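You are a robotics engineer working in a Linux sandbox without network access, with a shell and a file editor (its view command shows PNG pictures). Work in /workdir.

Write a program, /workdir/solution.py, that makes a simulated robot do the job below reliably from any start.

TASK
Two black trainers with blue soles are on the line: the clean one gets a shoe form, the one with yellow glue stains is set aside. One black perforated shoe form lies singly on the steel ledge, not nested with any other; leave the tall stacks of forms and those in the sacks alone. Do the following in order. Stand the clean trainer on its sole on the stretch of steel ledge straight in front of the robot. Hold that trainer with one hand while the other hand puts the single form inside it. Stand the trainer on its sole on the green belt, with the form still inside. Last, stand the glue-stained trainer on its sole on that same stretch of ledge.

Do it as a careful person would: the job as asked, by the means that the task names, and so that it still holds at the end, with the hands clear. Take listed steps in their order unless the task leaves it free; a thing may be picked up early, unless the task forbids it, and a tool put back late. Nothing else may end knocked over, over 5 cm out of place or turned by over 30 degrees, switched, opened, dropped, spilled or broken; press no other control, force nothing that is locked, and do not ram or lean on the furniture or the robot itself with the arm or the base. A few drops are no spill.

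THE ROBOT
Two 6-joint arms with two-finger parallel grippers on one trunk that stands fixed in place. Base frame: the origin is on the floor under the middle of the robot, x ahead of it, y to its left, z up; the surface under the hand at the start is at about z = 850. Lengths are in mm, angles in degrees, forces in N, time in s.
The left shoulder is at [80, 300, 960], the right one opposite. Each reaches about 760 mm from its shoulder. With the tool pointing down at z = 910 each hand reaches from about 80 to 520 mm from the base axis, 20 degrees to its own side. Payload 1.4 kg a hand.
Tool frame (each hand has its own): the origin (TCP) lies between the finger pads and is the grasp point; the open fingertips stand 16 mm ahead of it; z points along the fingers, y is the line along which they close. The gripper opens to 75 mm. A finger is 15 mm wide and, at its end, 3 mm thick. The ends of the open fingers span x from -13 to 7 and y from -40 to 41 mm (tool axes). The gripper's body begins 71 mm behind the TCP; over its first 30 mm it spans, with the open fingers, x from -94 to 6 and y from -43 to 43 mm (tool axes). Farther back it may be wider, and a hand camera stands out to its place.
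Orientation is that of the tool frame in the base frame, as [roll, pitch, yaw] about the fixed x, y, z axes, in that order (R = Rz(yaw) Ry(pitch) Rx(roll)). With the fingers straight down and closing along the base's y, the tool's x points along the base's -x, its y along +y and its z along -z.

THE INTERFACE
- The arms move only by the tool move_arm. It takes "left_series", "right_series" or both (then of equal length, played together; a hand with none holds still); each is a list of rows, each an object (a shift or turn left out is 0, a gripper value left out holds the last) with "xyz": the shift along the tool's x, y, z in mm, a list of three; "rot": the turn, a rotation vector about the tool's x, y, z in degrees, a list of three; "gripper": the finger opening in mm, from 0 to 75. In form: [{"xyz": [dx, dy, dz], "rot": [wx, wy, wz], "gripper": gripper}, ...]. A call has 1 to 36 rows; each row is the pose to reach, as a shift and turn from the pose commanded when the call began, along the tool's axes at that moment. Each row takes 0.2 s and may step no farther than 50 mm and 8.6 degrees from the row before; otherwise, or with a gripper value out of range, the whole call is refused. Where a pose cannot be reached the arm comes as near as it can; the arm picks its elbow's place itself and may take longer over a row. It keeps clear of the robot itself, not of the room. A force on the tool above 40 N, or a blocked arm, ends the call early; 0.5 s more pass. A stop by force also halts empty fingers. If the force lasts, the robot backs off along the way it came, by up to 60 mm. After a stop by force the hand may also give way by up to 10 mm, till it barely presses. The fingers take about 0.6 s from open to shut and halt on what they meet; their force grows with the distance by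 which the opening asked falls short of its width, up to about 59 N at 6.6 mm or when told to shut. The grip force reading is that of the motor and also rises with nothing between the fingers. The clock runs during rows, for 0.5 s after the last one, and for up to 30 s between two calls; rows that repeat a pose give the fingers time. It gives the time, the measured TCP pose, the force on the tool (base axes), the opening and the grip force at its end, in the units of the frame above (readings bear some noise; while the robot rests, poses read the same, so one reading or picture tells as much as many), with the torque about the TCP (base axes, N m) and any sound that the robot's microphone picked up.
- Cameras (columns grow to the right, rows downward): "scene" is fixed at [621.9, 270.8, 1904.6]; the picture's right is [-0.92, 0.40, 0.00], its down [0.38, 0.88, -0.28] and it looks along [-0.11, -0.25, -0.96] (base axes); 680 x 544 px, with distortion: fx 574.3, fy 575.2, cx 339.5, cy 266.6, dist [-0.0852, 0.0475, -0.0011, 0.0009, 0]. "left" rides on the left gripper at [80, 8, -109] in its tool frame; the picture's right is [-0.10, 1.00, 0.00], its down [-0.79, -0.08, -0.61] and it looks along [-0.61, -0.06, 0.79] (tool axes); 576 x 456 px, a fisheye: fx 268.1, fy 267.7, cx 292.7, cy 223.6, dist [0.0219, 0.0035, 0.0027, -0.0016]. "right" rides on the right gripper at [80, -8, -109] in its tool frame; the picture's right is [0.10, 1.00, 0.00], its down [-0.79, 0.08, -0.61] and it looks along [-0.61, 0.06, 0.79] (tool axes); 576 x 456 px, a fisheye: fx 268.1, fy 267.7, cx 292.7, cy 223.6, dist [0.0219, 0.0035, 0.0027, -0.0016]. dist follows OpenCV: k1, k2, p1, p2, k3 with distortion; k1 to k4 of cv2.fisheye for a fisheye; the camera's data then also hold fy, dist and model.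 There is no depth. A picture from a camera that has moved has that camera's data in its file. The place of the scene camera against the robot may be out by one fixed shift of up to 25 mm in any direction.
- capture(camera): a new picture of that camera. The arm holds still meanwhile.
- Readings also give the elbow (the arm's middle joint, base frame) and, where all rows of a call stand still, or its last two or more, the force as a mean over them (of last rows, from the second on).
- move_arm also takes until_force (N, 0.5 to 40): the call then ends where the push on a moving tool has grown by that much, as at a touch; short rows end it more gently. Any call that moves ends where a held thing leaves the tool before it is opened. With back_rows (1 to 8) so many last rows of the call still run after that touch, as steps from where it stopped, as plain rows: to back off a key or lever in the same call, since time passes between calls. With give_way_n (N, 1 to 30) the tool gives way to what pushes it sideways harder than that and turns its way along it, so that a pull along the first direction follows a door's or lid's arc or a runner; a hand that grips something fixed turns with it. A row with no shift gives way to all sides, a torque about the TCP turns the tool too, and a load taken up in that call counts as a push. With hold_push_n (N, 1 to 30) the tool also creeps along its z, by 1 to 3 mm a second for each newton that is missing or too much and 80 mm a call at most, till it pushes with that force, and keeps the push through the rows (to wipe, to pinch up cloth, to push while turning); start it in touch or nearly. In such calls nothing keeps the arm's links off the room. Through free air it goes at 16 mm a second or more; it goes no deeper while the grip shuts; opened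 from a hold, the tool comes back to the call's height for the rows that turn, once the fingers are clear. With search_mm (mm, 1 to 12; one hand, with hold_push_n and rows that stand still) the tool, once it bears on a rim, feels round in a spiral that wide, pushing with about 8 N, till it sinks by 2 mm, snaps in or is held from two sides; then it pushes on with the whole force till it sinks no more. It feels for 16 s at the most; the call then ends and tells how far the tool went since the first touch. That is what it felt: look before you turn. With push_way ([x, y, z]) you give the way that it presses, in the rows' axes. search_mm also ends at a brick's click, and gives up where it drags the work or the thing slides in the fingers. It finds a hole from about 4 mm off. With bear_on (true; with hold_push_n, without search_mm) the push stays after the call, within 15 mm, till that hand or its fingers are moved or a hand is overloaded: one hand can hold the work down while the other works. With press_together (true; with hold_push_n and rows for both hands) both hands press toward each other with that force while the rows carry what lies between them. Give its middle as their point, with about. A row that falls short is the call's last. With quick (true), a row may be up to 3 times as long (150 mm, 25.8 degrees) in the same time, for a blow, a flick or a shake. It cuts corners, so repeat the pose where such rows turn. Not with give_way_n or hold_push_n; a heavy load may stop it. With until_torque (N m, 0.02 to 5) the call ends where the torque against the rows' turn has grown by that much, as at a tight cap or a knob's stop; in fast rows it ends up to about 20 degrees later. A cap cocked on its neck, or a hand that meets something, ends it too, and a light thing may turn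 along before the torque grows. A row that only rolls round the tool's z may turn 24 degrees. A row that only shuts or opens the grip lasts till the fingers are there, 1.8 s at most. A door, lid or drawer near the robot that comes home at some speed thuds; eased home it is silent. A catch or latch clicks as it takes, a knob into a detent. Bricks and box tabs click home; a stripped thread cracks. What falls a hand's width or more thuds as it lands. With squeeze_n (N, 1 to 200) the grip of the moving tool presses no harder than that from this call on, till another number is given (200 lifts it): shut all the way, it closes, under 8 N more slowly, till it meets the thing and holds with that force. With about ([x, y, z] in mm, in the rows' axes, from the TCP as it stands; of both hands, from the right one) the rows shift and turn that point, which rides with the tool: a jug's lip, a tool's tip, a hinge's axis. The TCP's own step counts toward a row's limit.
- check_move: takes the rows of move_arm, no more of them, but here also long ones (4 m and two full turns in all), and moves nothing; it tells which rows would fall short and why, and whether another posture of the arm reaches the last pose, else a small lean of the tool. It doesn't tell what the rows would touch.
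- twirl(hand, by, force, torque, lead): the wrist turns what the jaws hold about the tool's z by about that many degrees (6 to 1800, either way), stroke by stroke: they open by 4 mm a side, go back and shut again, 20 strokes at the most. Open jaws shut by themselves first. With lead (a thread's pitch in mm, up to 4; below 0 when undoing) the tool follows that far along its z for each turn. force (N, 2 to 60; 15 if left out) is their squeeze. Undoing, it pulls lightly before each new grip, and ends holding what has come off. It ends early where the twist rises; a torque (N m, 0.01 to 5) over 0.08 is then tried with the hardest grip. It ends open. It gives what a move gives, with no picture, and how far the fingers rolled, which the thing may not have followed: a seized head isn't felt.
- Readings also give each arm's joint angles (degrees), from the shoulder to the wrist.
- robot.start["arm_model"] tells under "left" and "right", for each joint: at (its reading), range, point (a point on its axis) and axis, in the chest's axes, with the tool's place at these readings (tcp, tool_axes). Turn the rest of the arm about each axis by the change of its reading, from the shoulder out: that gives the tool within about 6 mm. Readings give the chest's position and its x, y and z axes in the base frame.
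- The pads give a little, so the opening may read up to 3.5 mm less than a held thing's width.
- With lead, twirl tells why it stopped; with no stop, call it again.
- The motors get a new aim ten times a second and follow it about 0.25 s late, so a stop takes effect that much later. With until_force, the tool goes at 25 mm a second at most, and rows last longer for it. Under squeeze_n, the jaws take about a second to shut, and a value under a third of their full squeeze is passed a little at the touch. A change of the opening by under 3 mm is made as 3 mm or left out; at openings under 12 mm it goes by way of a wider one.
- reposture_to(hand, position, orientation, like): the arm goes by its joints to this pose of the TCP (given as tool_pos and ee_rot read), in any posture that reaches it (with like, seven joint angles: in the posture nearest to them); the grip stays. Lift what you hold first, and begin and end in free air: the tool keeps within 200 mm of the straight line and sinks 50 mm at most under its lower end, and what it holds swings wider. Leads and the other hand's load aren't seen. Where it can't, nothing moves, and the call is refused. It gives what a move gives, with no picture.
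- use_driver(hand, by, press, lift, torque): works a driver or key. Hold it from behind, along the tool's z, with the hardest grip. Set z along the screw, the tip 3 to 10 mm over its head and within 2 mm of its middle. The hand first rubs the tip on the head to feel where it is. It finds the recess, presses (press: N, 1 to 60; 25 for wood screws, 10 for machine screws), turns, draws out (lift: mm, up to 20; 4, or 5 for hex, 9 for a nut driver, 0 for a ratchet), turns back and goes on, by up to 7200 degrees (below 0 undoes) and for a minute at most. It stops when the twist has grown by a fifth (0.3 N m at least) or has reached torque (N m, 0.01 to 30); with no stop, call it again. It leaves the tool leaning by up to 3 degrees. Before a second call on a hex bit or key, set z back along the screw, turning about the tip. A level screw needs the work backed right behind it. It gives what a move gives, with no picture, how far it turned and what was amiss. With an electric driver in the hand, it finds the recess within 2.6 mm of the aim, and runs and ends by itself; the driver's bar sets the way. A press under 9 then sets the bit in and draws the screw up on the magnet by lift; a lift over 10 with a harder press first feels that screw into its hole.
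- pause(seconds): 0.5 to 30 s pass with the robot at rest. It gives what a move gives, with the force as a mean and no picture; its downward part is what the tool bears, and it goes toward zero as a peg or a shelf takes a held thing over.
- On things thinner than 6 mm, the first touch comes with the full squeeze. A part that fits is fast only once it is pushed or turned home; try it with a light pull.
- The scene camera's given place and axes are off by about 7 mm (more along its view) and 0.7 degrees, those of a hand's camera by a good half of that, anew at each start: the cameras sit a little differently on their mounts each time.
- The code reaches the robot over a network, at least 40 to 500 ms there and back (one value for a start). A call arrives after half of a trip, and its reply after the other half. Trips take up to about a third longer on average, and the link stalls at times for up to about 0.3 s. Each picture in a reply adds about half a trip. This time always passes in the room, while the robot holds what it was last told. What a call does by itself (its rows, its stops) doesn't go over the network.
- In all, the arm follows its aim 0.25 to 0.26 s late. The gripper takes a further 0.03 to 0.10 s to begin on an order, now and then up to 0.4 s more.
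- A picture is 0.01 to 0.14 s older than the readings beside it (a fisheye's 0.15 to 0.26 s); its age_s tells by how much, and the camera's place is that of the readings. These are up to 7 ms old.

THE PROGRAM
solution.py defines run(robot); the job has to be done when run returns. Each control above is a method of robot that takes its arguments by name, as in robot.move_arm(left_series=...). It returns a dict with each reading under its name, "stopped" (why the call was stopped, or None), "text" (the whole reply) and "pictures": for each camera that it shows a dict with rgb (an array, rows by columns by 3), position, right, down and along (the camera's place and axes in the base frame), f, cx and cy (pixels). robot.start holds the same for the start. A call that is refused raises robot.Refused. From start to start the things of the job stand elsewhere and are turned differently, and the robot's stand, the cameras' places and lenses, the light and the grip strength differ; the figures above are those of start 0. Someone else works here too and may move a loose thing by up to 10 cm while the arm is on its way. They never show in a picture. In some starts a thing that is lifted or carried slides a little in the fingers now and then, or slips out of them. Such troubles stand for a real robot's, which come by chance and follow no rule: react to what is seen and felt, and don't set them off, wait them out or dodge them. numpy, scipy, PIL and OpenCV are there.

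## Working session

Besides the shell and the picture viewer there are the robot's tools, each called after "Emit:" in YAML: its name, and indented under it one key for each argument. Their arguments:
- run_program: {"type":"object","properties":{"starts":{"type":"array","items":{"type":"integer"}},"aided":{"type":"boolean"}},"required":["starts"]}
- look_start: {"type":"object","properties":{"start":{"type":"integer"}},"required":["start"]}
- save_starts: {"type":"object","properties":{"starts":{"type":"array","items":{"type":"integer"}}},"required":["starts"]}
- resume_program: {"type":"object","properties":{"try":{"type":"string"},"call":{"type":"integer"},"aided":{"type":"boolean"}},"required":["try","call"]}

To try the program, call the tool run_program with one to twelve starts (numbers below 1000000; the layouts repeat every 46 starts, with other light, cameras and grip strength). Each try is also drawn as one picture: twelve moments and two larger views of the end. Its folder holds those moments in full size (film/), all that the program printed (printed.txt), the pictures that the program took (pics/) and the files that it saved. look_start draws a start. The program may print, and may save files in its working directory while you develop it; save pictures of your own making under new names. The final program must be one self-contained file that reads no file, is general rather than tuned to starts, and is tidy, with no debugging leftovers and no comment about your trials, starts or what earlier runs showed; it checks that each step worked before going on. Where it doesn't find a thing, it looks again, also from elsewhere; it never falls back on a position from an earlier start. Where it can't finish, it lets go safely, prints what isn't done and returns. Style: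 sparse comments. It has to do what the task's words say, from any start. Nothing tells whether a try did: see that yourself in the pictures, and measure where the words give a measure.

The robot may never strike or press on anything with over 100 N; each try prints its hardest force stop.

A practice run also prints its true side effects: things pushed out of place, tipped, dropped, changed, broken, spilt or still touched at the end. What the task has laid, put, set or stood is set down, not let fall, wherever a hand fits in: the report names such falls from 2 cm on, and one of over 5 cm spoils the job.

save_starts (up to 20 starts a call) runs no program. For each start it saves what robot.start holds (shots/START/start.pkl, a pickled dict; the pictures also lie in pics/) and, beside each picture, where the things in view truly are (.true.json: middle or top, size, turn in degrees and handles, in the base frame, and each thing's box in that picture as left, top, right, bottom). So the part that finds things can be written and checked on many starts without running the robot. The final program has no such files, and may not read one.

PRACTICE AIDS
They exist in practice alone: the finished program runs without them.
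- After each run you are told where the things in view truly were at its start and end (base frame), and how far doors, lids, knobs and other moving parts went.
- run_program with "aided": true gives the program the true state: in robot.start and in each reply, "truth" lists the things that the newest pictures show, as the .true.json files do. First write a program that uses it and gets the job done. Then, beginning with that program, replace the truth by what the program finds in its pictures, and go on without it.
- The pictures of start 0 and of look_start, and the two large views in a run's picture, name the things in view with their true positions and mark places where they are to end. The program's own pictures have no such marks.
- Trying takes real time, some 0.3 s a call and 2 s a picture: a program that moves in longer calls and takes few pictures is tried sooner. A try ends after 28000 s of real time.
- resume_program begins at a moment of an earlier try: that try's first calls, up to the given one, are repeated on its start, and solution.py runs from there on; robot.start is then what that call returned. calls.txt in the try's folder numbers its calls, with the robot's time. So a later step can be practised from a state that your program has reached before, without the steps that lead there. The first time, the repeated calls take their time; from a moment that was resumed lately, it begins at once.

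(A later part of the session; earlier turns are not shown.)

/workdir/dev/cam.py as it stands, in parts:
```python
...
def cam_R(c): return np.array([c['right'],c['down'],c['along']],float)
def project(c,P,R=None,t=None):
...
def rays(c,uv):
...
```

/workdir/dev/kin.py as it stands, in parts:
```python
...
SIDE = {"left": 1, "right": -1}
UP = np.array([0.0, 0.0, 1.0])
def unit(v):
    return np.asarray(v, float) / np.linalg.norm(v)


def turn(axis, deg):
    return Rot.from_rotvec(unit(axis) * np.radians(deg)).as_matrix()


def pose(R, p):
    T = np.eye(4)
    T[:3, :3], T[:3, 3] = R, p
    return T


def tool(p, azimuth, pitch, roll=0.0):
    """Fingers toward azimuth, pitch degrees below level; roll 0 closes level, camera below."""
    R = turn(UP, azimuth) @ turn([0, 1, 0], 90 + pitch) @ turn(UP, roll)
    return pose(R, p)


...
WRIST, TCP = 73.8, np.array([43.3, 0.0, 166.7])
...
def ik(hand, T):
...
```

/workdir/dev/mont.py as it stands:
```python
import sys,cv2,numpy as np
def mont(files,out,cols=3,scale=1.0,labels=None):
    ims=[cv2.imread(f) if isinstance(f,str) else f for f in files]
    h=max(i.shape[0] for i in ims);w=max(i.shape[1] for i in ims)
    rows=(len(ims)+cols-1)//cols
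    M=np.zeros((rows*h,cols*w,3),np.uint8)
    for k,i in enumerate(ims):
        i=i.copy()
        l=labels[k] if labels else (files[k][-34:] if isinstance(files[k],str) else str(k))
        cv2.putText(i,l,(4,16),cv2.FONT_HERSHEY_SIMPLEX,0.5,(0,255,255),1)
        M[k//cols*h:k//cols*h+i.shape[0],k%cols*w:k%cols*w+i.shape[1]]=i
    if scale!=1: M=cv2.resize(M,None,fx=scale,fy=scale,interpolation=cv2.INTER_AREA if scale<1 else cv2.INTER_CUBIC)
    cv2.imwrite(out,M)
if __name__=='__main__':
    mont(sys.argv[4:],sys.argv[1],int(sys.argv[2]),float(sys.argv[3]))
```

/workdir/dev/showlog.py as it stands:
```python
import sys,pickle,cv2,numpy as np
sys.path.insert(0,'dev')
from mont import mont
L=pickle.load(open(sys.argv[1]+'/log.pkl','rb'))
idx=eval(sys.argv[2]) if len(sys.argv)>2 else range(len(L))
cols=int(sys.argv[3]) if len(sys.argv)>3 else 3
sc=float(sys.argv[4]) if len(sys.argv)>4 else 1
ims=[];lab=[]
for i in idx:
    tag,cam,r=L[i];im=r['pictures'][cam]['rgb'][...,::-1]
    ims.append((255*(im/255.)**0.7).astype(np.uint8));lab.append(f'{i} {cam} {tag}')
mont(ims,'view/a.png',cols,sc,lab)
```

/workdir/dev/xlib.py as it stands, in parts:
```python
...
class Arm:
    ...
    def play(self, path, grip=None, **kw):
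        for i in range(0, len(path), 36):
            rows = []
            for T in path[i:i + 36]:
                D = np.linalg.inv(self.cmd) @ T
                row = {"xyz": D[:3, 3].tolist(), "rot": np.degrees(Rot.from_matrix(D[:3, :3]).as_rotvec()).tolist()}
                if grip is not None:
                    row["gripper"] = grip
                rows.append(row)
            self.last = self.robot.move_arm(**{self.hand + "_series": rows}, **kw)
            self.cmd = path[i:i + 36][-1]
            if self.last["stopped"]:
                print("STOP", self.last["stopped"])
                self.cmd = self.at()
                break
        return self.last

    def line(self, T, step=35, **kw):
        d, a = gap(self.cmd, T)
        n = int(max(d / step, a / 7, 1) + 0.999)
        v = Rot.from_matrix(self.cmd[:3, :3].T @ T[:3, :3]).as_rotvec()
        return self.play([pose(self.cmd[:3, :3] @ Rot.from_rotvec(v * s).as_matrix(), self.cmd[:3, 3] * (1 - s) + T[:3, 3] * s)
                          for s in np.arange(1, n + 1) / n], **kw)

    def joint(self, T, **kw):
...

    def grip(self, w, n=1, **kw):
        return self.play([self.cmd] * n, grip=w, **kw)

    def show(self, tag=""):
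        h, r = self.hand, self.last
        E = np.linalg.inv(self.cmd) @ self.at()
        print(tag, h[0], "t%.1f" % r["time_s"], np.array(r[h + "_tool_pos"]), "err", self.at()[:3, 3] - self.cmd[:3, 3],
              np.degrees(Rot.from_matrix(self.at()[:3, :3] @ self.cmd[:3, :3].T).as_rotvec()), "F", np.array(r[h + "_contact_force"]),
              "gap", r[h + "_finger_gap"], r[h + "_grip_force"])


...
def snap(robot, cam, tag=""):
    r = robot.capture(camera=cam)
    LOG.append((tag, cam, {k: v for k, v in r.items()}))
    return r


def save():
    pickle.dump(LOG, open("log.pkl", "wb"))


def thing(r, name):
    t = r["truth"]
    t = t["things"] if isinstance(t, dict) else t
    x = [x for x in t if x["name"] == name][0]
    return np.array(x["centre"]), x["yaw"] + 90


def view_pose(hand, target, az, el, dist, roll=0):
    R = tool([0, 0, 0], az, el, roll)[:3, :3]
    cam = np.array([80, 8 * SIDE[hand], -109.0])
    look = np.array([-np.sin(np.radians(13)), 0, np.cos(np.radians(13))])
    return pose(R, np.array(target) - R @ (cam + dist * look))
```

View /workdir/view/a.png

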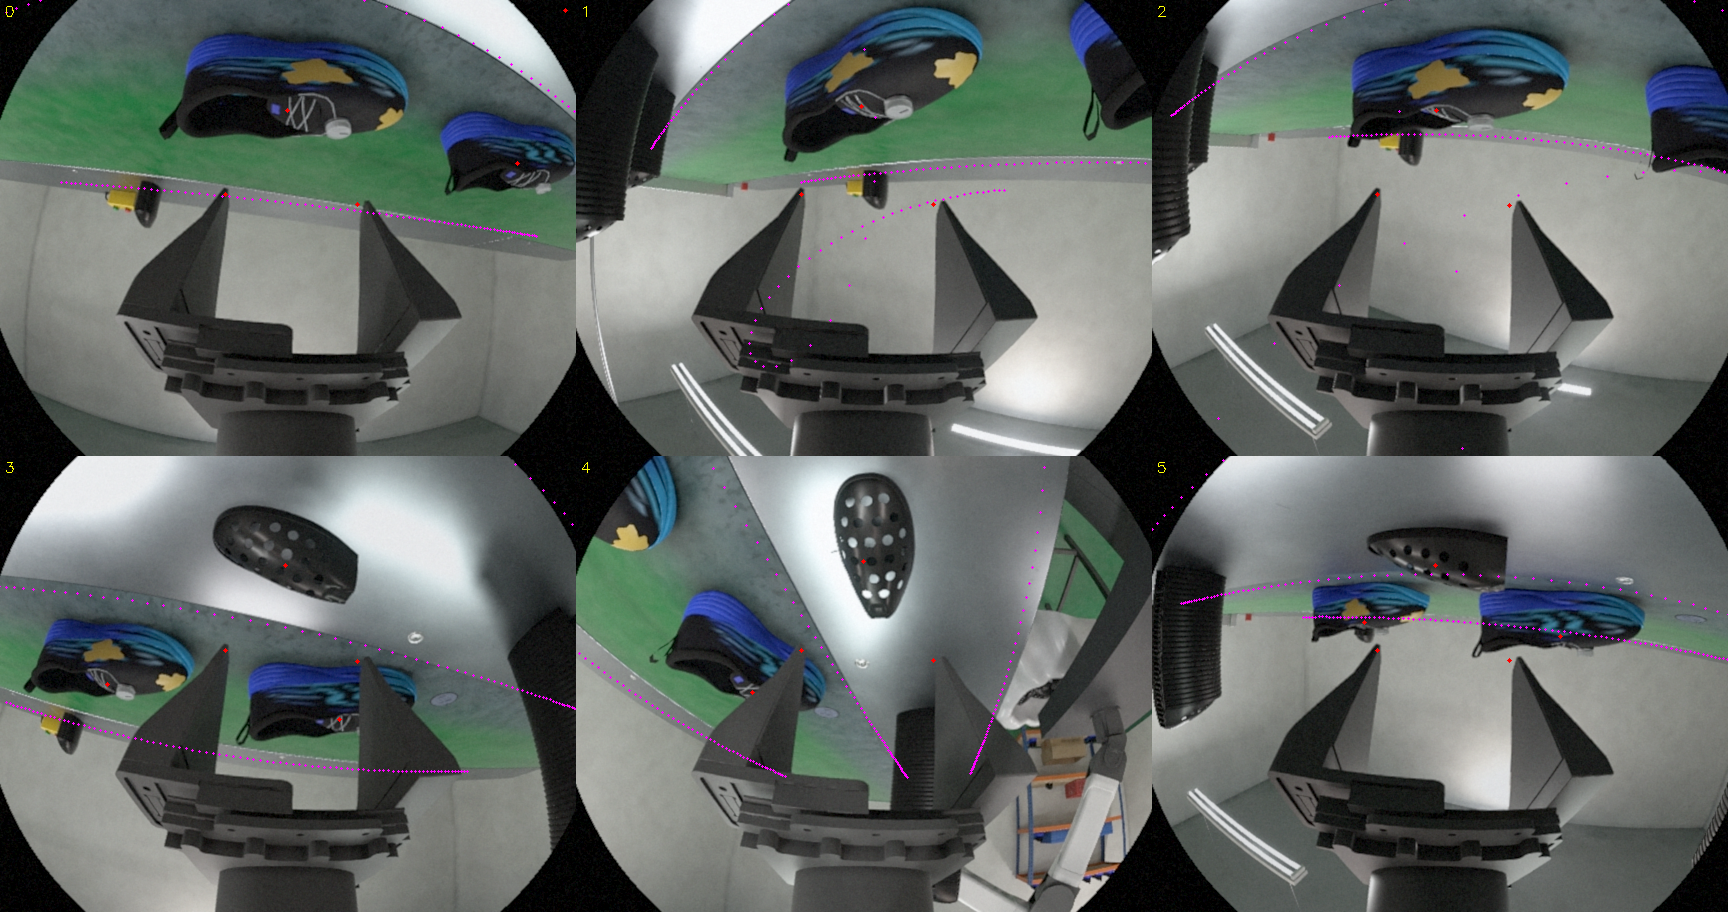

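```bash
cd /workdir; cat > dev/sfm.py <<'E'
import pickle,cv2,numpy as np,sys
sys.path.insert(0,'dev')
from cam import *
from kin import *
from scipy.optimize import least_squares
from scipy.sparse import lil_matrix
np.set_printoptions(precision=1,suppress=True,linewidth=160)
def mount(h):
    s=SIDE[h];r=np.array([-0.097*s,0.995,-0.001]);a=unit([-0.609,-0.060*s,0.791]);r=unit(r-a*(r@a))
    return pose(np.c_[r,np.cross(a,r),a],[80,7.8*s,-109.4])
def campose(c): 
    U,_,V=np.linalg.svd(cam_R(c).T);return pose(U@V,c['position'])
def feats(c):
    g=cv2.cvtColor(c['rgb'],cv2.COLOR_RGB2GRAY);g=(255*(g/255.)**0.6).astype(np.uint8)
    m=np.zeros(g.shape,np.uint8);cv2.circle(m,(292,224),300,255,-1)
    cv2.fillPoly(m,[np.array([(226,178),(105,310),(150,456),(440,456),(472,315),(368,190),(352,345),(300,345),(300,318),(226,318),(236,190)])],0)
    k,d=cv2.SIFT_create(contrastThreshold=0.008).detectAndCompute(cv2.resize(cv2.GaussianBlur(g,(0,0),0.6),None,fx=1,fy=1),m)
    d=np.sqrt(d/d.sum(1,keepdims=True))
    return np.array([x.pt for x in k]),d.astype(np.float32)
def sfm(cs,hands):
    F=[feats(c) for c in cs];Rs=[rays(c,f[0]) for c,f in zip(cs,F)];P=[campose(c) for c in cs]
    par={}
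    def find(a):
        while par.setdefault(a,a)!=a:a=par[a]
        return a
    bf=cv2.BFMatcher()
    for i in range(len(cs)):
        for j in range(i):
            if np.linalg.norm(P[i][:3,3]-P[j][:3,3])>260: continue
            m=[(a.queryIdx,a.trainIdx) for a,b in bf.knnMatch(F[i][1],F[j][1],k=2) if a.distance<0.8*b.distance]
            if len(m)<12: continue
            m=np.array(m);a=Rs[i][m[:,0]];b=Rs[j][m[:,1]]
            t=unit(P[i][:3,3]-P[j][:3,3]);e=np.einsum('ij,ij->i',np.cross(t,a@P[i][:3,:3].T),b@P[j][:3,:3].T)
            ok=(np.abs(e)<0.07)&(a[:,2]>0.2)&(b[:,2]>0.2);m=m[ok];a=a[ok];b=b[ok]
            if len(m)<12: continue
            E,inl=cv2.findEssentialMat(a[:,:2]/a[:,2:],b[:,:2]/b[:,2:],np.eye(3),cv2.RANSAC,0.999,0.004)
            if inl is None or inl.sum()<12: continue
            for u,v in m[inl.ravel()>0]: par[find((i,u))]=find((j,v))
    tr={}
    for k in list(par): tr.setdefault(find(k),[]).append(k)
    tr=[t for t in tr.values() if len(t)>=3 and len({a for a,_ in t})==len(t)]
    print('tracks',len(tr))
    ci=np.array([a for t in tr for a,_ in t]);pi=np.array([n for n,t in enumerate(tr) for _ in t]);ob=np.array([Rs[a][b] for t in tr for a,b in t])
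    O=np.array([500,0,900.])
    X=[]
    for t in tr:
        A=np.zeros((3,3));b=np.zeros(3)
        for a,k in t:
            d=P[a][:3,:3]@Rs[a][k];N=np.eye(3)-np.outer(d,d);A+=N;b+=N@P[a][:3,3]
        x=np.linalg.solve(A+1e-9*np.eye(3),b);a,k=t[0];d=P[a][:3,:3]@Rs[a][k];s=(x-P[a][:3,3])@d
        X.append(x if 80<s<4000 else P[a][:3,3]+d*1500)
    X=np.array(X);n=len(cs);R0=np.array([p[:3,:3] for p in P]);t0=np.array([p[:3,3] for p in P])
    def un(v):
        c=v[:6*n].reshape(n,6);return Rot.from_rotvec(c[:,:3]/200).as_matrix()@R0,t0+c[:,3:],v[6*n:].reshape(-1,3),c
    w=np.ones(len(ci))
    def res(v):
        R,t,X,c=un(v);d=np.einsum('nji,nj->ni',R[ci],X[pi]-t[ci]);d/=np.linalg.norm(d,axis=1)[:,None]
        return np.r_[((d-ob)*268*w[:,None]).ravel(),(c*np.array([.02,.02,.02,.05,.05,.05])).ravel()]
    S=lil_matrix((3*len(ci)+6*n,6*n+X.size),dtype=int)
    for k in range(len(ci)): S[3*k:3*k+3,6*ci[k]:6*ci[k]+6]=1;S[3*k:3*k+3,6*n+3*pi[k]:6*n+3*pi[k]+3]=1
    for k in range(6*n):S[3*len(ci)+k,k]=1
    v=np.r_[np.zeros(6*n),X.ravel()]
    from scipy.optimize._numdiff import approx_derivative,group_columns
    from scipy.sparse.linalg import spsolve
    from scipy.sparse import diags
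    S=S.tocsr();grp=group_columns(S)
    for it in range(40):
        w[:]=1;e=np.linalg.norm(res(v)[:3*len(ci)].reshape(-1,3),axis=1);sc=max(0.6,12*0.8**it);w[:]=1/np.sqrt(1+(e/sc)**2)
        J=approx_derivative(res,v,sparsity=(S,grp),method='2-point',abs_step=1e-3).tocsr();r=res(v);H=J.T@J
        v=v-spsolve((H+diags(np.r_[np.full(6*n,1e-6),np.full(X.size,1e-5)])).tocsc(),J.T@r)
    print('median err',np.median(e),'obs per cam',np.bincount(ci[e<1.5],minlength=n))
    R,t,X,c=un(v)
    good=np.bincount(pi,e>1.5)==0
    return [pose(a,b) for a,b in zip(R,t)],X[good]
if __name__=='__main__':
    L=[l for l in pickle.load(open(sys.argv[1]+'/log.pkl','rb')) if l[1]!='scene']
    if len(sys.argv)>2:L=eval(sys.argv[2])
    cs=[l[2]['pictures'][l[1]] for l in L];hands=[l[1] for l in L]
    P,X=sfm(cs,hands)
    pickle.dump((cs,hands,P,X),open(sys.argv[1]+'/sfm.pkl','wb'))
    m=(np.abs(X[:,2]-850)<25)&(X[:,0]>300)&(X[:,0]<1100)&(np.abs(X[:,1])<600);Q=X[m]
    for k in (10,5,3,2,1.5):
        co=np.linalg.lstsq(np.c_[Q[:,:2]-[500,0],np.ones(len(Q))],Q[:,2],rcond=None)[0];e=np.c_[X[m][:,:2]-[500,0],np.ones(m.sum())]@co-X[m][:,2];Q=X[m][np.abs(e)<k]
    print('plane',np.degrees(co[:2]),co[2],len(Q),m.sum())
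    for c,h,p,l in zip(cs,hands,P,L):
        A=campose(c)@np.linalg.inv(mount(h));B=p@np.linalg.inv(mount(h));D=np.linalg.inv(A)@B
        print(l[0],ik(h,A)[0],'dp',B[:3,3]-A[:3,3],'rot base',np.degrees(Rot.from_matrix(B[:3,:3]@A[:3,:3].T).as_rotvec()),'tool',np.degrees(Rot.from_matrix(D[:3,:3]).as_rotvec()))
E
time python3 dev/sfm.py runs/004_start38
```

```text
tracks 814
median err 0.3642815396376944 obs per cam [167 210 179 187 243 209 145 102  94 123 159 158 101 154 150 124 106 110 114 129  97  75  68  65  60  44]
plane [-1.6  0.5] 848.6995260277042 110 194
g -10 52 [  8.8  36.   45.3  62.3 -11.1  15. ] dp [-1.4 -4.6 -2.2] rot base [-1.3 -0.8  0.8] tool [ 0.4 -1.  -1.3]
g 5 52 [ 3.6 33.9 50.5 58.1  0.5 -1. ] dp [ 0.4 -1.9 -4.2] rot base [-1.7 -1.   0.5] tool [ 1.1 -0.8 -1.5]
g 20 52 [ -1.7  36.   45.2  62.2  12.9 -17.1] dp [ 0.6 -1.9 -2.9] rot base [-1.9 -1.8  0.4] tool [ 1.6 -1.1 -1.8]
g 20 40 [ -5.   16.7  87.   29.8  18.7 -16.9] dp [-2.9 -1.7 -4.9] rot base [-2.1 -0.5  0.2] tool [ 1.3  0.2 -1.8]
g 5 40 [ 3.1 13.5 91.4 25.7  1.7 -1.4] dp [-1.  -3.6  2.1] rot base [-2.1 -1.5  0.3] tool [ 1.2 -1.3 -1.8]
g -10 40 [ 11.6  15.5  87.9  28.2 -16.2  14.2] dp [-1.8 -4.   2.3] rot base [-1.5 -0.9  0.3] tool [ 0.6 -1.2 -1.2]
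g -25 40 [ 18.2  24.9  73.4  40.3 -31.1  30.9] dp [-2.6 -3.8  0.6] rot base [-1.4 -0.4  0.4] tool [ 0.4 -0.9 -1.1]
g -40 40 [ 22.2  44.8  39.2  66.8 -42.2  50.7] dp [-3.  -2.9  0. ] rot base [-0.6 -0.2  0.4] tool [-0.1 -0.5 -0.6]
g -40 28 [ 28.   34.4  71.8  39.9 -54.5  49.5] dp [-5.  -1.5 -2.6] rot base [-0.9  0.7 -0.2] tool [ 0.7 -0.1 -0.9]
g -25 28 [ 23.4  17.1  99.3  12.5 -41.5  27.7] dp [-5.5 -0.8  2.8] rot base [-1.1  0.  -0.7] tool [ 1.1 -0.4 -0.6]
g -10 28 [ 14.8   6.8 113.8   0.4 -22.1  12.2] dp [-3.4 -0.7  6.3] rot base [-1.2 -1.1 -0.5] tool [ 1.  -1.3 -0.6]
g 5 28 [  3.2   3.4 118.   -2.8   1.3  -0.7] dp [-3.8 -1.4  5.8] rot base [-2.1 -1.4 -0.6] tool [ 1.6 -1.2 -1.6]
f -20 70 [ 33.9  42.6  42.5  82.5 -15.7  52.2] dp [ 2.9  1.3 -1.5] rot base [ 0.3 -1.3  1.4] tool [-1.1 -1.1 -1. ]
f 10 70 [33.1 36.6 55.  70.5 -7.9 21.9] dp [ 3.3  3.  -1.6] rot base [-0.1 -1.3  0.9] tool [-0.  -1.3 -1. ]
f 40 70 [31.1 34.  59.6 67.1  2.7 -8.4] dp [ 3.8  4.5 -2.1] rot base [-0.1 -2.1  1.1] tool [ 0.9 -1.5 -1.5]
f 70 70 [ 29.1  35.3  55.6  73.1  12.6 -39. ] dp [ 5.1  5.3 -2.1] rot base [ 0.3 -2.7  1.2] tool [ 1.8 -1.2 -2. ]
f 100 50 [ 15.1  36.4  59.7  78.8  39.4 -82.9] dp [ 4.2  4.5 -3. ] rot base [-0.1 -3.2  0.8] tool [ 1.9  0.7 -2.6]
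f 70 50 [ 18.8  15.4  93.1  44.1  30.8 -43.7] dp [5.7 1.7 3.3] rot base [-0.4 -3.1  0.4] tool [ 2.  -0.7 -2.3]
f 40 50 [ 28.3   6.1 105.7  29.1   7.8  -9.1] dp [4.7 2.2 5.4] rot base [-0.8 -2.1  0.8] tool [ 1.  -1.1 -1.9]
f 10 50 [ 38.4   8.7 101.6  33.  -17.4  22.4] dp [2.5 2.8 4.4] rot base [-0.5 -1.5  0.6] tool [ 0.2 -1.4 -1. ]
f -20 50 [ 44.9  24.   79.3  56.7 -35.   58.3] dp [2.2 1.9 0.9] rot base [-0.1 -0.7  0.8] tool [-0.6 -0.7 -0.5]
f -20 30 [ 56.3  20.4  99.   38.5 -56.7  63.5] dp [-0.9  1.7  3.9] rot base [-0.3  0.4  0.1] tool [ 0.1  0.3 -0.4]
f 10 30 [ 47.1  -3.5 132.8  -3.  -31.9  21. ] dp [-2.   1.8  8.8] rot base [-0.7 -1.2 -0.1] tool [ 0.6 -1.1 -0.7]
f 40 30 [ 25.2 -10.  139.6  -8.3  12.5  -7.4] dp [ 2.3  1.4 12. ] rot base [-0.9 -2.1 -0.3] tool [ 1.3 -1.  -1.6]
f 70 30 [  8.    5.6 120.4  14.4  49.7 -42.9] dp [1.2 2.7 6.7] rot base [-1.3 -3.2 -0.6] tool [ 2.2  0.1 -2.7]
f 100 30 [   4.2   40.7   66.2   83.2   59.2 -101.7] dp [ 1.8  3.8 -2.3] rot base [-0.2 -3.8  0.5] tool [ 1.4  0.9 -3.5]
real	0m15.613s
user	0m17.974s
sys	0m0.787s
```

```bash
cd /workdir; cat > dev/rect.py <<'E'
import sys;sys.path.insert(0,'dev')
from sfm import *
from mont import mont
def level(P,X):
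    m=(np.abs(X[:,2]-850)<25)&(X[:,0]>300)&(X[:,0]<1100)&(np.abs(X[:,1])<600);Q=X[m]
    for k in (10,5,3,2,1.5):
        co=np.linalg.lstsq(np.c_[Q[:,:2]-[500,0],np.ones(len(Q))],Q[:,2],rcond=None)[0];e=np.c_[X[m][:,:2]-[500,0],np.ones(m.sum())]@co-X[m][:,2];Q=X[m][np.abs(e)<k]
    n=unit([-co[0],-co[1],1]);R=Rot.align_vectors([UP],[n])[0].as_matrix();o=np.array([500,0,co[2]])
    A=pose(R,np.array([500,0,848])-R@o)
    return [A@p for p in P],X@R.T+A[:3,3]
def rect(c,p,o,ax,ay,xr,yr,s=3,g=0.6):
    x,y=np.meshgrid(np.arange(xr[0],xr[1],1/s),np.arange(yr[1],yr[0],-1/s))
    Q=o+x.reshape(-1,1)*ax+y.reshape(-1,1)*ay
    u=project(c,Q,p[:3,:3].T,p[:3,3]).reshape(*x.shape,2).astype(np.float32)
    im=cv2.remap((255*(c['rgb'][...,::-1]/255.)**g).astype(np.uint8),u[...,0],u[...,1],cv2.INTER_CUBIC)
    for a in range(-200,200,20):
        for b in range(-200,200,20):
            cv2.circle(im,(int((a-xr[0])*s),int((yr[1]-b)*s)),1,(0,0,255) if a and b else (0,255,255),-1)
    return im
if __name__=='__main__':
    cs,hands,P,X=pickle.load(open('runs/004_start38/sfm.pkl','rb'));P,X=level(P,X)
    o=np.array([670,-266,848.]);f=turn(UP,95)[:,0];l=turn(UP,95)[:,1]
    ims=[rect(cs[i],P[i],o+l*d,f,UP,(-150,150),(-20,130)) for i,d in ((11,0),(11,38),(4,0),(4,38))]
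    o=np.array([463,-62,848.]);f=turn(UP,265)[:,0];l=turn(UP,265)[:,1]
    ims+=[np.hstack([rect(cs[i],P[i],o,f,UP,(-75,75),(-10,65),6)]) for i in (22,)]
    ims+=[np.hstack([rect(cs[i],P[i],o,f,l,(-75,75),(-75,75),3) for i in (14,15)])]
    mont(ims,'view/a.png',2,1)
E
python3 dev/rect.py
```

```text
(no output)
```

View /workdir/view/a.png

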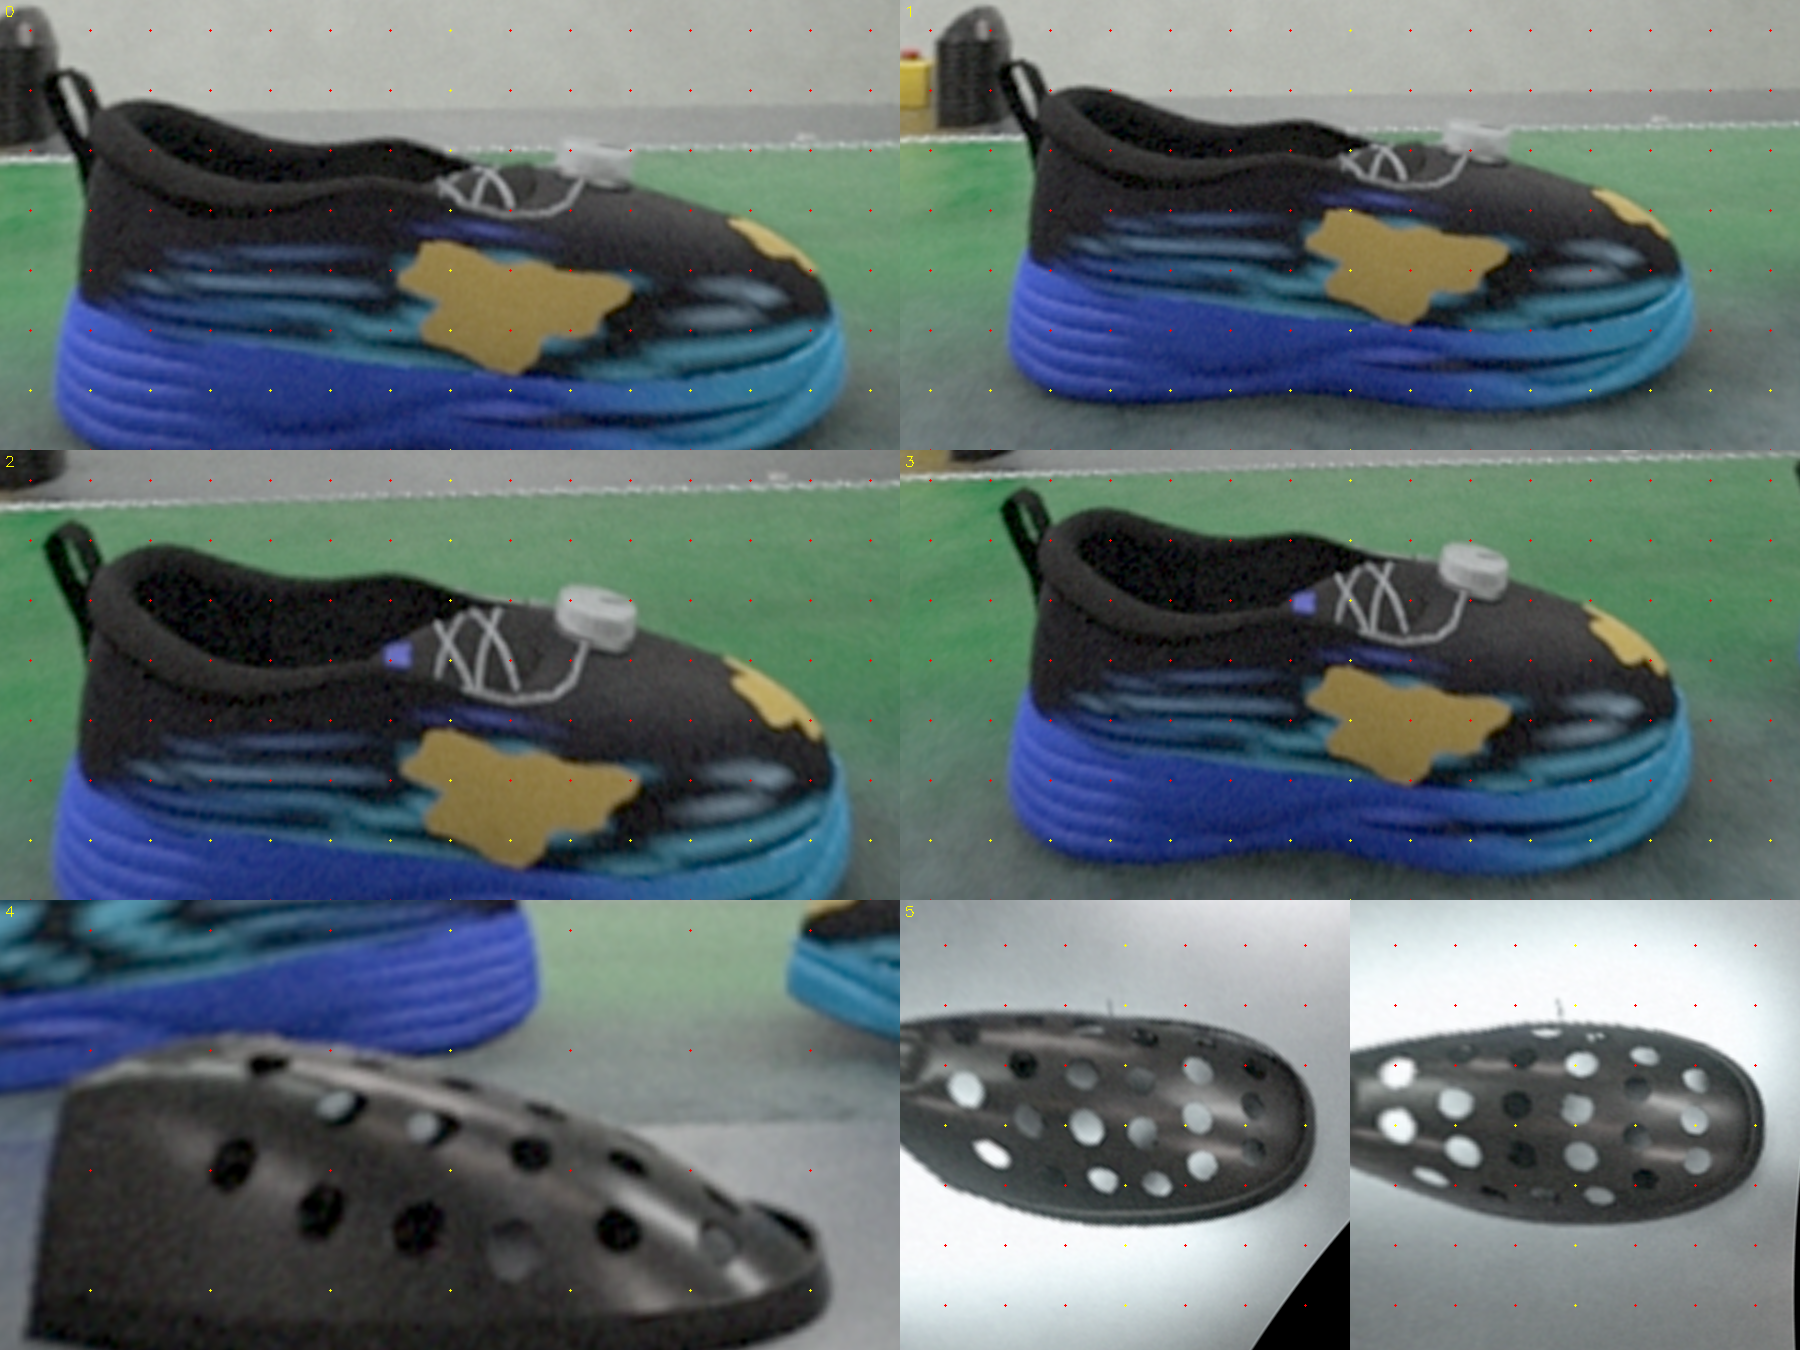

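```bash
cd /workdir
cat > dev/x2.py <<'E'


def frame(c, heading, z):
    return pose(turn(UP, heading), [c[0], c[1], z])


def shift(T, d):
    return pose(T[:3, :3], T[:3, 3] + d)


def run(robot):
    R = Arm(robot, "right")
    g, h = thing(robot.start, "glue-stained trainer")
    S = frame(g, h, 848)
    R.line(shift(R.cmd, [0, 0, 120]))
    G = tool([-55, -36, 58], 0, 48)
    print(ik("right", S @ G))
    R.joint(S @ G @ pose(np.eye(3), [0, 0, -90]), grip=40); R.show("pre")
    snap(robot, "right", "pre")
    R.line(S @ G, step=15); R.show("in")
    snap(robot, "right", "in")
    R.grip(0); R.show("shut")
    snap(robot, "right", "shut")
    R.line(shift(S @ G, [-20, 0, 50]), step=15); R.show("lift")
    print(snap(robot, "right", "lift")["truth"][:4])
    S2 = frame([440, -120], 10, 850)
    R.joint(shift(S2 @ G, [0, 0, 40])); R.show("over")
    for z in (20, 10, 5, 0, -5, -10):
        R.line(shift(S2 @ G, [0, 0, z]), step=10); R.show(f"down {z}")
    R.grip(35); R.show("open")
    R.line(R.cmd @ pose(np.eye(3), [0, 0, -100]), step=25)
    R.grip(75)
    r = snap(robot, "scene", "placed")
    g, h = thing(r, "glue-stained trainer"); print(g, h)
    for el in (88, 70, 50, 30):
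        for az in (-20, 10, 40, 70, 100)[::1 if el in (88, 50) else -1]:
            T = view_pose("right", g + [-10, 0, 10], az, el, 225)
            q, m, l = ik("right", T)
            if m < 3 or l < 3 or q[0] < -6:
                print("skip", az, el); continue
            R.joint(T)
            snap(robot, "right", f"{az} {el}")
    R.joint(view_pose("right", g, 20, 60, 240))
    save()
E
cat dev/kin.py dev/xlib.py dev/x2.py > solution.py
```

```text
(no output)
```

Emit:
run_program:
  starts: [19]
  aided: true

```text
start 19: the program ran to its end; ended at 27 s after 27 calls; force stops 1, the hardest at 42 N; side effects: shoe is still touched; picture: runs/005_start19/film.png
truly, at the start (base frame, mm): trainer middle [694.0, 129.0, 903.0], turned 154.0 degrees; steel ledge top [430.0, 0.0, 850.0], turned -90.0 degrees; shoe form middle [472.0, 100.0, 869.0], turned -116.0 degrees; green belt top [840.0, 150.0, 848.0], turned -90.0 degrees; glue-stained trainer middle [704.0, -124.0, 903.0], turned -84.0 degrees; shoe form middle [427.0, -395.0, 869.0], turned -100.0 degrees; shoe form middle [427.0, -395.0, 877.0], turned -100.0 degrees; shoe form middle [427.0, -395.0, 884.0], turned -100.0 degrees; shoe form middle [427.0, -395.0, 892.0], turned -100.0 degrees; shoe form middle [427.0, -395.0, 899.0], turned -100.0 degrees; shoe form middle [427.0, -395.0, 906.0], turned -100.0 degrees; shoe form middle [427.0, -395.0, 914.0], turned -100.0 degrees; shoe form middle [427.0, -395.0, 921.0], turned -100.0 degrees; shoe form middle [436.0, 346.0, 884.0], turned -78.0 degrees; shoe form middle [436.0, 346.0, 892.0], turned -78.0 degrees; shoe form middle [436.0, 346.0, 877.0], turned -78.0 degrees
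truly, at the end (base frame, mm): trainer middle [694.0, 129.0, 903.0], turned 154.0 degrees; steel ledge top [430.0, 0.0, 850.0], turned -90.0 degrees; shoe form middle [472.0, 100.0, 869.0], turned -116.0 degrees; green belt top [840.0, 150.0, 848.0], turned -90.0 degrees; glue-stained trainer middle [715.0, -109.0, 903.0], turned -91.0 degrees; shoe form middle [436.0, 346.0, 884.0], turned -78.0 degrees; shoe form middle [436.0, 346.0, 892.0], turned -78.0 degrees; shoe form middle [436.0, 346.0, 877.0], turned -78.0 degrees; shoe form middle [436.0, 346.0, 899.0], turned -78.0 degrees; shoe form middle [436.0, 346.0, 869.0], turned -78.0 degrees; shoe form middle [436.0, 346.0, 906.0], turned -78.0 degrees; shoe form middle [436.0, 346.0, 914.0], turned -78.0 degrees; shoe form middle [436.0, 346.0, 921.0], turned -78.0 degrees; shoe form middle [436.0, 346.0, 929.0], turned -78.0 degrees; shoe form middle [436.0, 346.0, 936.0], turned -78.0 degrees; shoe tongue middle [718.0, -108.0, 916.0], turned to -19.4 degrees (shut -62.0, open 60.0)
truly, parts that move: shoe tongue turns from -62 (shut) to 60 (open) degrees: -21.1 at the start, -21.1 to -19.4 on the way, -19.4 at the end
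(array([13.8, 52.1, 53.6, 32.6, -5.2,  5.8]), np.float64(30.88766868711957), np.float64(51.61283435817412))
pre r t2.9 [ 588.2 -177.7  903.4] err [ -5.   -5.9 -69.5] [-1.   1.8 -0.2] F [ 1.3 -0.6 -0.4] gap 39.8 0.1
in r t4.8 [ 655.8 -173.4  871.1] err [  2.7  -7.8 -34.9] [-0.4 -2.6 -1.5] F [-14.5  -4.6   5.1] gap 39.8 0.0
shut r t5.9 [ 657.6 -173.1  871.4] err [  4.5  -7.5 -34.6] [-0.4 -3.  -1.2] F [-4.9 -1.9  5.7] gap 0.0 44.0
lift r t7.3 [ 634.  -169.2  888.2] err [  0.9  -3.6 -67.8] [-0.7 -0.3 -0.5] F [ 8.4  2.9 -0.3] gap 0.0 44.0
[{'name': 'trainer', 'centre': [694.0, 129.0, 903.0], 'size': [96.0, 261.0, 111.0], 'yaw': 154.0, 'tilt': 0, 'foot_top_z': [848.0, 959.0]}, {'name': 'steel ledge', 'top': [430.0, 0.0, 850.0], 'size': [580.0, 250.0], 'yaw': -90.0}, {'name': 'shoe form', 'centre': [472.0, 100.0, 869.0], 'size': [69.0, 125.0, 39.0], 'yaw': -116.0, 'tilt': 0, 'foot_top_z': [850.0, 889.0]}, {'name': 'green belt', 'top': [840.0, 150.0, 848.0], 'size': [2400.0, 540.0], 'yaw': -90.0}]
over r t9.4 [ 391.2 -165.4  882. ] err [ -0.9  -0.4 -66. ] [-0.1  0.4  0.1] F [ 6.5  3.  -0.7] gap 0.0 44.1
down 20 r t10.3 [ 392.6 -164.2  872.9] err [  0.5   0.8 -55.1] [ 0.5 -0.9  0.1] F [-2.1 -1.4  8.1] gap 0.0 43.7
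down 10 r t11.1 [ 392.9 -164.8  872. ] err [  0.8   0.2 -46. ] [ 0.6 -1.4 -0.1] F [-7.9 -3.8 17.4] gap 0.0 43.5
down 5 r t11.9 [ 393.2 -165.6  871.4] err [  1.1  -0.6 -41.6] [ 0.4 -1.6 -0.2] F [-14.7  -3.5  21.3] gap 0.0 43.8
down 0 r t12.7 [ 392.6 -165.8  869.2] err [  0.5  -0.8 -38.8] [ 0.2 -1.7 -0.2] F [-13.7  -3.9  25.7] gap 0.0 43.6
down -5 r t13.5 [ 392.6 -165.5  867.4] err [  0.5  -0.5 -35.6] [ 0.2 -2.  -0.2] F [-15.7  -5.3  27.2] gap 0.0 44.0
STOP stopped in row 1 (right hand): the force on the tool passed its limit at 42 N (the readings are from after the stop); the commanded pose is now the measured one
down -10 r t14.5 [ 396.9 -165.1  873.1] err [0. 0. 0.] [0. 0. 0.] F [-2.5  0.1  2.6] gap 0.0 0.6
open r t15.9 [ 397.  -165.2  873.7] err [ 0.1 -0.1  0.6] [ 0.  -0.1  0.1] F [-0.7  0.8  0.1] gap 35.1 0.1
[ 716. -108.  903.] -2.0
skip -20 88
skip 10 88
skip 40 88
skip 70 88
skip 100 88
skip 100 70
skip 70 70
skip 40 70
skip 10 70
skip -20 70
skip -20 50
skip 10 50
skip 40 50
skip 70 50
skip 100 50
skip 100 30
skip 70 30
```

```bash
cd /workdir; python3 - <<'E'
s=open('dev/xlib.py').read()
s=s.replace('''    def grip(self''','''    def sync(self, T=None):
        T = self.cmd if T is None else T
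        self.last = self.robot.reposture_to(hand=self.hand, position=T[:3, 3].tolist(), orientation=Rot.from_matrix(T[:3, :3]).as_euler("xyz", degrees=True).tolist())
        self.cmd = T

    def grip(self''')
s=s.replace('''            if self.last["stopped"]:''','''            extra = [l for l in self.last["text"].split("\\n") if not l.startswith(("left_", "right_", "chest", "time_s", "left joints", "right joints"))]
            if extra:
                print("TEXT", extra)
            if self.last["stopped"]:''')
s+='''

def frame(c, heading, z):
    return pose(turn(UP, heading), [c[0], c[1], z])


def shift(T, d):
    return pose(T[:3, :3], T[:3, 3] + d)


def along(T, d):
    return T @ pose(np.eye(3), d)
'''
open('dev/xlib.py','w').write(s)
s=open('dev/x2.py').read()
s=s[s.index('def run'):]
s=s.replace('''    R.line(shift(R.cmd, [0, 0, 120]))
''','''    L = Arm(robot, "left")
    r = L.line(shift(L.cmd, [0, 0, 200])); L.show("short"); print(r)
    L.sync(tool([380, 220, 1000], 0, 70)); L.show("sync"); print(L.last["text"])
    L.line(tool([370, 220, 1020], 0, 70)); L.show("after")
    R.line(tool([480, -290, 990], 0, 65)); R.show("up")
    R.sync(); R.show("sync")
''')
open('dev/x2.py','w').write('\n\n'+s)
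E
cat dev/kin.py dev/xlib.py dev/x2.py > solution.py
```

```text
(no output)
```

Emit:
run_program:
  starts: [19]
  aided: true

```text
start 19: the program ran to its end; ended at 28 s after 29 calls; force stops 0; side effects: none; picture: runs/006_start19/film.png
truly, at the start (base frame, mm): trainer middle [694.0, 129.0, 903.0], turned 154.0 degrees; steel ledge top [430.0, 0.0, 850.0], turned -90.0 degrees; shoe form middle [472.0, 100.0, 869.0], turned -116.0 degrees; green belt top [840.0, 150.0, 848.0], turned -90.0 degrees; glue-stained trainer middle [704.0, -124.0, 903.0], turned -84.0 degrees; shoe form middle [427.0, -395.0, 869.0], turned -100.0 degrees; shoe form middle [427.0, -395.0, 877.0], turned -100.0 degrees; shoe form middle [427.0, -395.0, 884.0], turned -100.0 degrees; shoe form middle [427.0, -395.0, 892.0], turned -100.0 degrees; shoe form middle [427.0, -395.0, 899.0], turned -100.0 degrees; shoe form middle [427.0, -395.0, 906.0], turned -100.0 degrees; shoe form middle [427.0, -395.0, 914.0], turned -100.0 degrees; shoe form middle [427.0, -395.0, 921.0], turned -100.0 degrees; shoe form middle [436.0, 346.0, 884.0], turned -78.0 degrees; shoe form middle [436.0, 346.0, 892.0], turned -78.0 degrees; shoe form middle [436.0, 346.0, 877.0], turned -78.0 degrees
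truly, at the end (base frame, mm): trainer middle [694.0, 129.0, 903.0], turned 154.0 degrees; steel ledge top [430.0, 0.0, 850.0], turned -90.0 degrees; shoe form middle [472.0, 100.0, 869.0], turned -116.0 degrees; green belt top [840.0, 150.0, 848.0], turned -90.0 degrees; glue-stained trainer middle [764.0, -108.0, 903.0], turned -82.0 degrees; shoe form middle [435.0, 346.0, 1018.0], turned -77.0 degrees; shoe form middle [435.0, 346.0, 1010.0], turned -77.0 degrees; shoe form middle [435.0, 346.0, 1025.0], turned -77.0 degrees; shoe form middle [435.0, 346.0, 1003.0], turned -77.0 degrees; shoe form middle [435.0, 346.0, 1033.0], turned -77.0 degrees; shoe form middle [435.0, 346.0, 995.0], turned -77.0 degrees; shoe form middle [435.0, 346.0, 1040.0], turned -77.0 degrees; shoe form middle [435.0, 346.0, 988.0], turned -77.0 degrees; shoe form middle [435.0, 346.0, 1047.0], turned -77.0 degrees; shoe form middle [435.0, 346.0, 981.0], turned -77.0 degrees; shoe form middle [435.0, 346.0, 1055.0], turned -77.0 degrees
truly, parts that move: shoe tongue turns from -62 (shut) to 60 (open) degrees: -21.4 at the start, -21.4 to -21.3 on the way, -21.3 at the end
3]
right_elbow: [289.0, -299.0, 1120.9]
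chest position: [-0.1, 0.1, 960.1]
chest axes: [[1.0, 0.0, 0.0], [0.0, 1.0, 0.0], [0.0, 0.0, 1.0]]
after l t3.2 [ 369.6  220.3 1014.7] err [-0.4  0.3 -5.3] [-0.1  0.7  0.1] F [-3.2  1.7 -5.1] gap 74.9 0.1
up r t4.6 [ 480.3 -292.2  989. ] err [ 0.3 -2.2 -1. ] [ 0.2  0.7 -0. ] F [ 0.1 -0.6  0.4] gap 74.9 0.0
sync r t5.3 [ 480.5 -290.   988.2] err [ 0.5  0.  -1.8] [0.1 0.7 0.1] F [ 4.3 -0.1  2.5] gap 74.9 0.1
(array([13.8, 52.1, 53.6, 32.6, -5.2,  5.8]), np.float64(30.88766868711957), np.float64(51.61283435817412))
pre r t6.7 [ 590.  -173.2  976.1] err [-3.2 -1.4  3.2] [-0.2  0.3  0.1] F [-3.4 -1.   1. ] gap 40.0 0.1
in r t8.6 [ 659.  -159.4  959.6] err [ 5.9  6.2 53.6] [ 2.  -5.4  0.3] F [-7.9 -1.3  7.4] gap 40.0 0.0
shut r t9.6 [ 650.6 -162.2  905.6] err [-2.5  3.4 -0.4] [0.3 0.4 0.4] F [-4.6 -0.3 -0.9] gap 0.0 43.9
lift r t11.1 [ 633.3 -165.3  941.1] err [  0.2   0.3 -14.9] [-0.2  1.5  0.3] F [-1.8  0.2 -2.6] gap 0.0 43.6
[{'name': 'trainer', 'centre': [694.0, 129.0, 903.0], 'size': [96.0, 261.0, 111.0], 'yaw': 154.0, 'tilt': 0, 'foot_top_z': [848.0, 959.0]}, {'name': 'steel ledge', 'top': [430.0, 0.0, 850.0], 'size': [580.0, 250.0], 'yaw': -90.0}, {'name': 'shoe form', 'centre': [472.0, 100.0, 869.0], 'size': [69.0, 125.0, 39.0], 'yaw': -116.0, 'tilt': 0, 'foot_top_z': [850.0, 889.0]}, {'name': 'green belt', 'top': [840.0, 150.0, 848.0], 'size': [2400.0, 540.0], 'yaw': -90.0}]
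over r t13.2 [ 393.4 -164.5  947.2] err [ 1.3  0.5 -0.8] [0.1 0.5 0.1] F [5.7 2.2 2. ] gap 0.0 43.6
down 20 r t14.2 [ 392.8 -165.   933.5] err [0.7 0.  5.5] [ 0.4 -0.3  0.1] F [-0.1 -0.1  2.4] gap 0.0 43.8
down 10 r t15.1 [ 392.2 -164.7  921.8] err [0.1 0.3 3.8] [ 0.3 -0.3  0.2] F [-0.6 -0.8  3.1] gap 0.0 43.4
down 5 r t15.8 [ 392.7 -164.5  916.6] err [0.6 0.5 3.6] [ 0.3 -0.2  0.2] F [0.4 0.2 1.1] gap 0.0 43.1
down 0 r t16.6 [ 392.8 -164.5  912.1] err [0.7 0.5 4.1] [ 0.3 -0.3  0.1] F [0.4 0.4 2. ] gap 0.0 43.7
down -5 r t17.4 [ 392.6 -164.7  906.9] err [0.5 0.3 3.9] [ 0.3 -0.2  0.1] F [-0.2  0.2  2.2] gap 0.0 44.0
down -10 r t18.2 [ 393.3 -163.8  902.8] err [1.2 1.2 4.8] [ 0.3 -0.2  0.2] F [2.8 0.5 2.2] gap 0.0 43.7
open r t19.1 [ 393.2 -163.7  902.7] err [1.1 1.3 4.7] [ 0.3 -0.2  0.2] F [ 0.3 -0.3  0.9] gap 35.1 0.2
[ 764. -108.  903.] 8.0
skip -20 88
skip 10 88
skip 40 88
skip 70 88
skip 100 88
skip 100 70
skip 70 70
skip 40 70
skip 10 70
skip -20 70
skip -20 50
skip 10 50
skip 40 50
skip 70 50
skip 100 50
skip 100 30
skip 70 30
skip -20 30
```

```bash
cd /workdir; head -c 1800 runs/006_start19/printed.txt; python3 dev/showlog.py runs/006_start19 "[0,1,2]" 3 1
```

```text
TEXT ['left hand out of reach, approached as far as the arm can: row 4 (row 4: joint 4 at its end (1 is at the shoulder); short by 8.0 mm and 0.0 degrees)']
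short l t1.4 [ 386.1  221.3 1011.2] err [ -2.3   0.6 -75.1] [0. 0. 0.] F [-7.5  1.9 -5. ] gap 74.9 0.1
{'stopped': None, 'text': "time_s: 1.4\nleft_tool_pos: [386.1, 221.3, 1011.2]\nleft_ee_rot: [179.8, 0.5, 179.4]\nleft_contact_force: [-7.5, 1.9, -5.0]\nleft_wrist_torque: [0.0, -0.1, 0.03]\nleft_finger_gap: 74.9\nleft_grip_force: 0.1\nleft_joint angles: [12.2, 24.6, 0.0, 67.4, 87.6, 90.3, 11.6]\nleft_elbow: [186.9, 272.7, 1200.0]\nleft hand out of reach, approached as far as the arm can: row 4 (row 4: joint 4 at its end (1 is at the shoulder); short by 8.0 mm and 0.0 degrees)\nright_tool_pos: [498.1, -297.9, 873.5]\nright_ee_rot: [179.7, 0.2, -179.5]\nright_contact_force: [-1.4, -0.8, -0.3]\nright_wrist_torque: [0.0, -0.06, 0.03]\nright_finger_gap: 74.9\nright_grip_force: 0.1\nright_joint angles: [0.2, 52.4, 0.0, 53.1, 74.4, 89.7, -0.3]\nright_elbow: [289.0, -299.0, 1120.9]\nleft joints allow a turn about the tool's z of: [130.0, -110.0]\nchest position: [-0.1, 0.1, 960.1]\nchest axes: [[1.0, 0.0, 0.0], [0.0, 1.0, 0.0], [0.0, 0.0, 1.0]]", 'time_s': 1.4, 'left_tool_pos': [386.1, 221.3, 1011.2], 'left_ee_rot': [179.8, 0.5, 179.4], 'left_contact_force': [-7.5, 1.9, -5.0], 'left_wrist_torque': [0.0, -0.1, 0.03], 'left_finger_gap': 74.9, 'left_grip_force': 0.1, 'left_joint angles': [12.2, 24.6, 0.0, 67.4, 87.6, 90.3, 11.6], 'left_elbow': [186.9, 272.7, 1200.0], 'left hand out of reach, approached as far as the arm can': 'row 4 (row 4: joint 4 at its end (1 is at the shoulder); short by 8.0 mm and 0.0 degrees)', 'right_tool_pos': [498.1, -297.9, 873.5], 'right_ee_rot': [179.7, 0.2, -179.5], 'right_contact_force': [-1.4, 
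```

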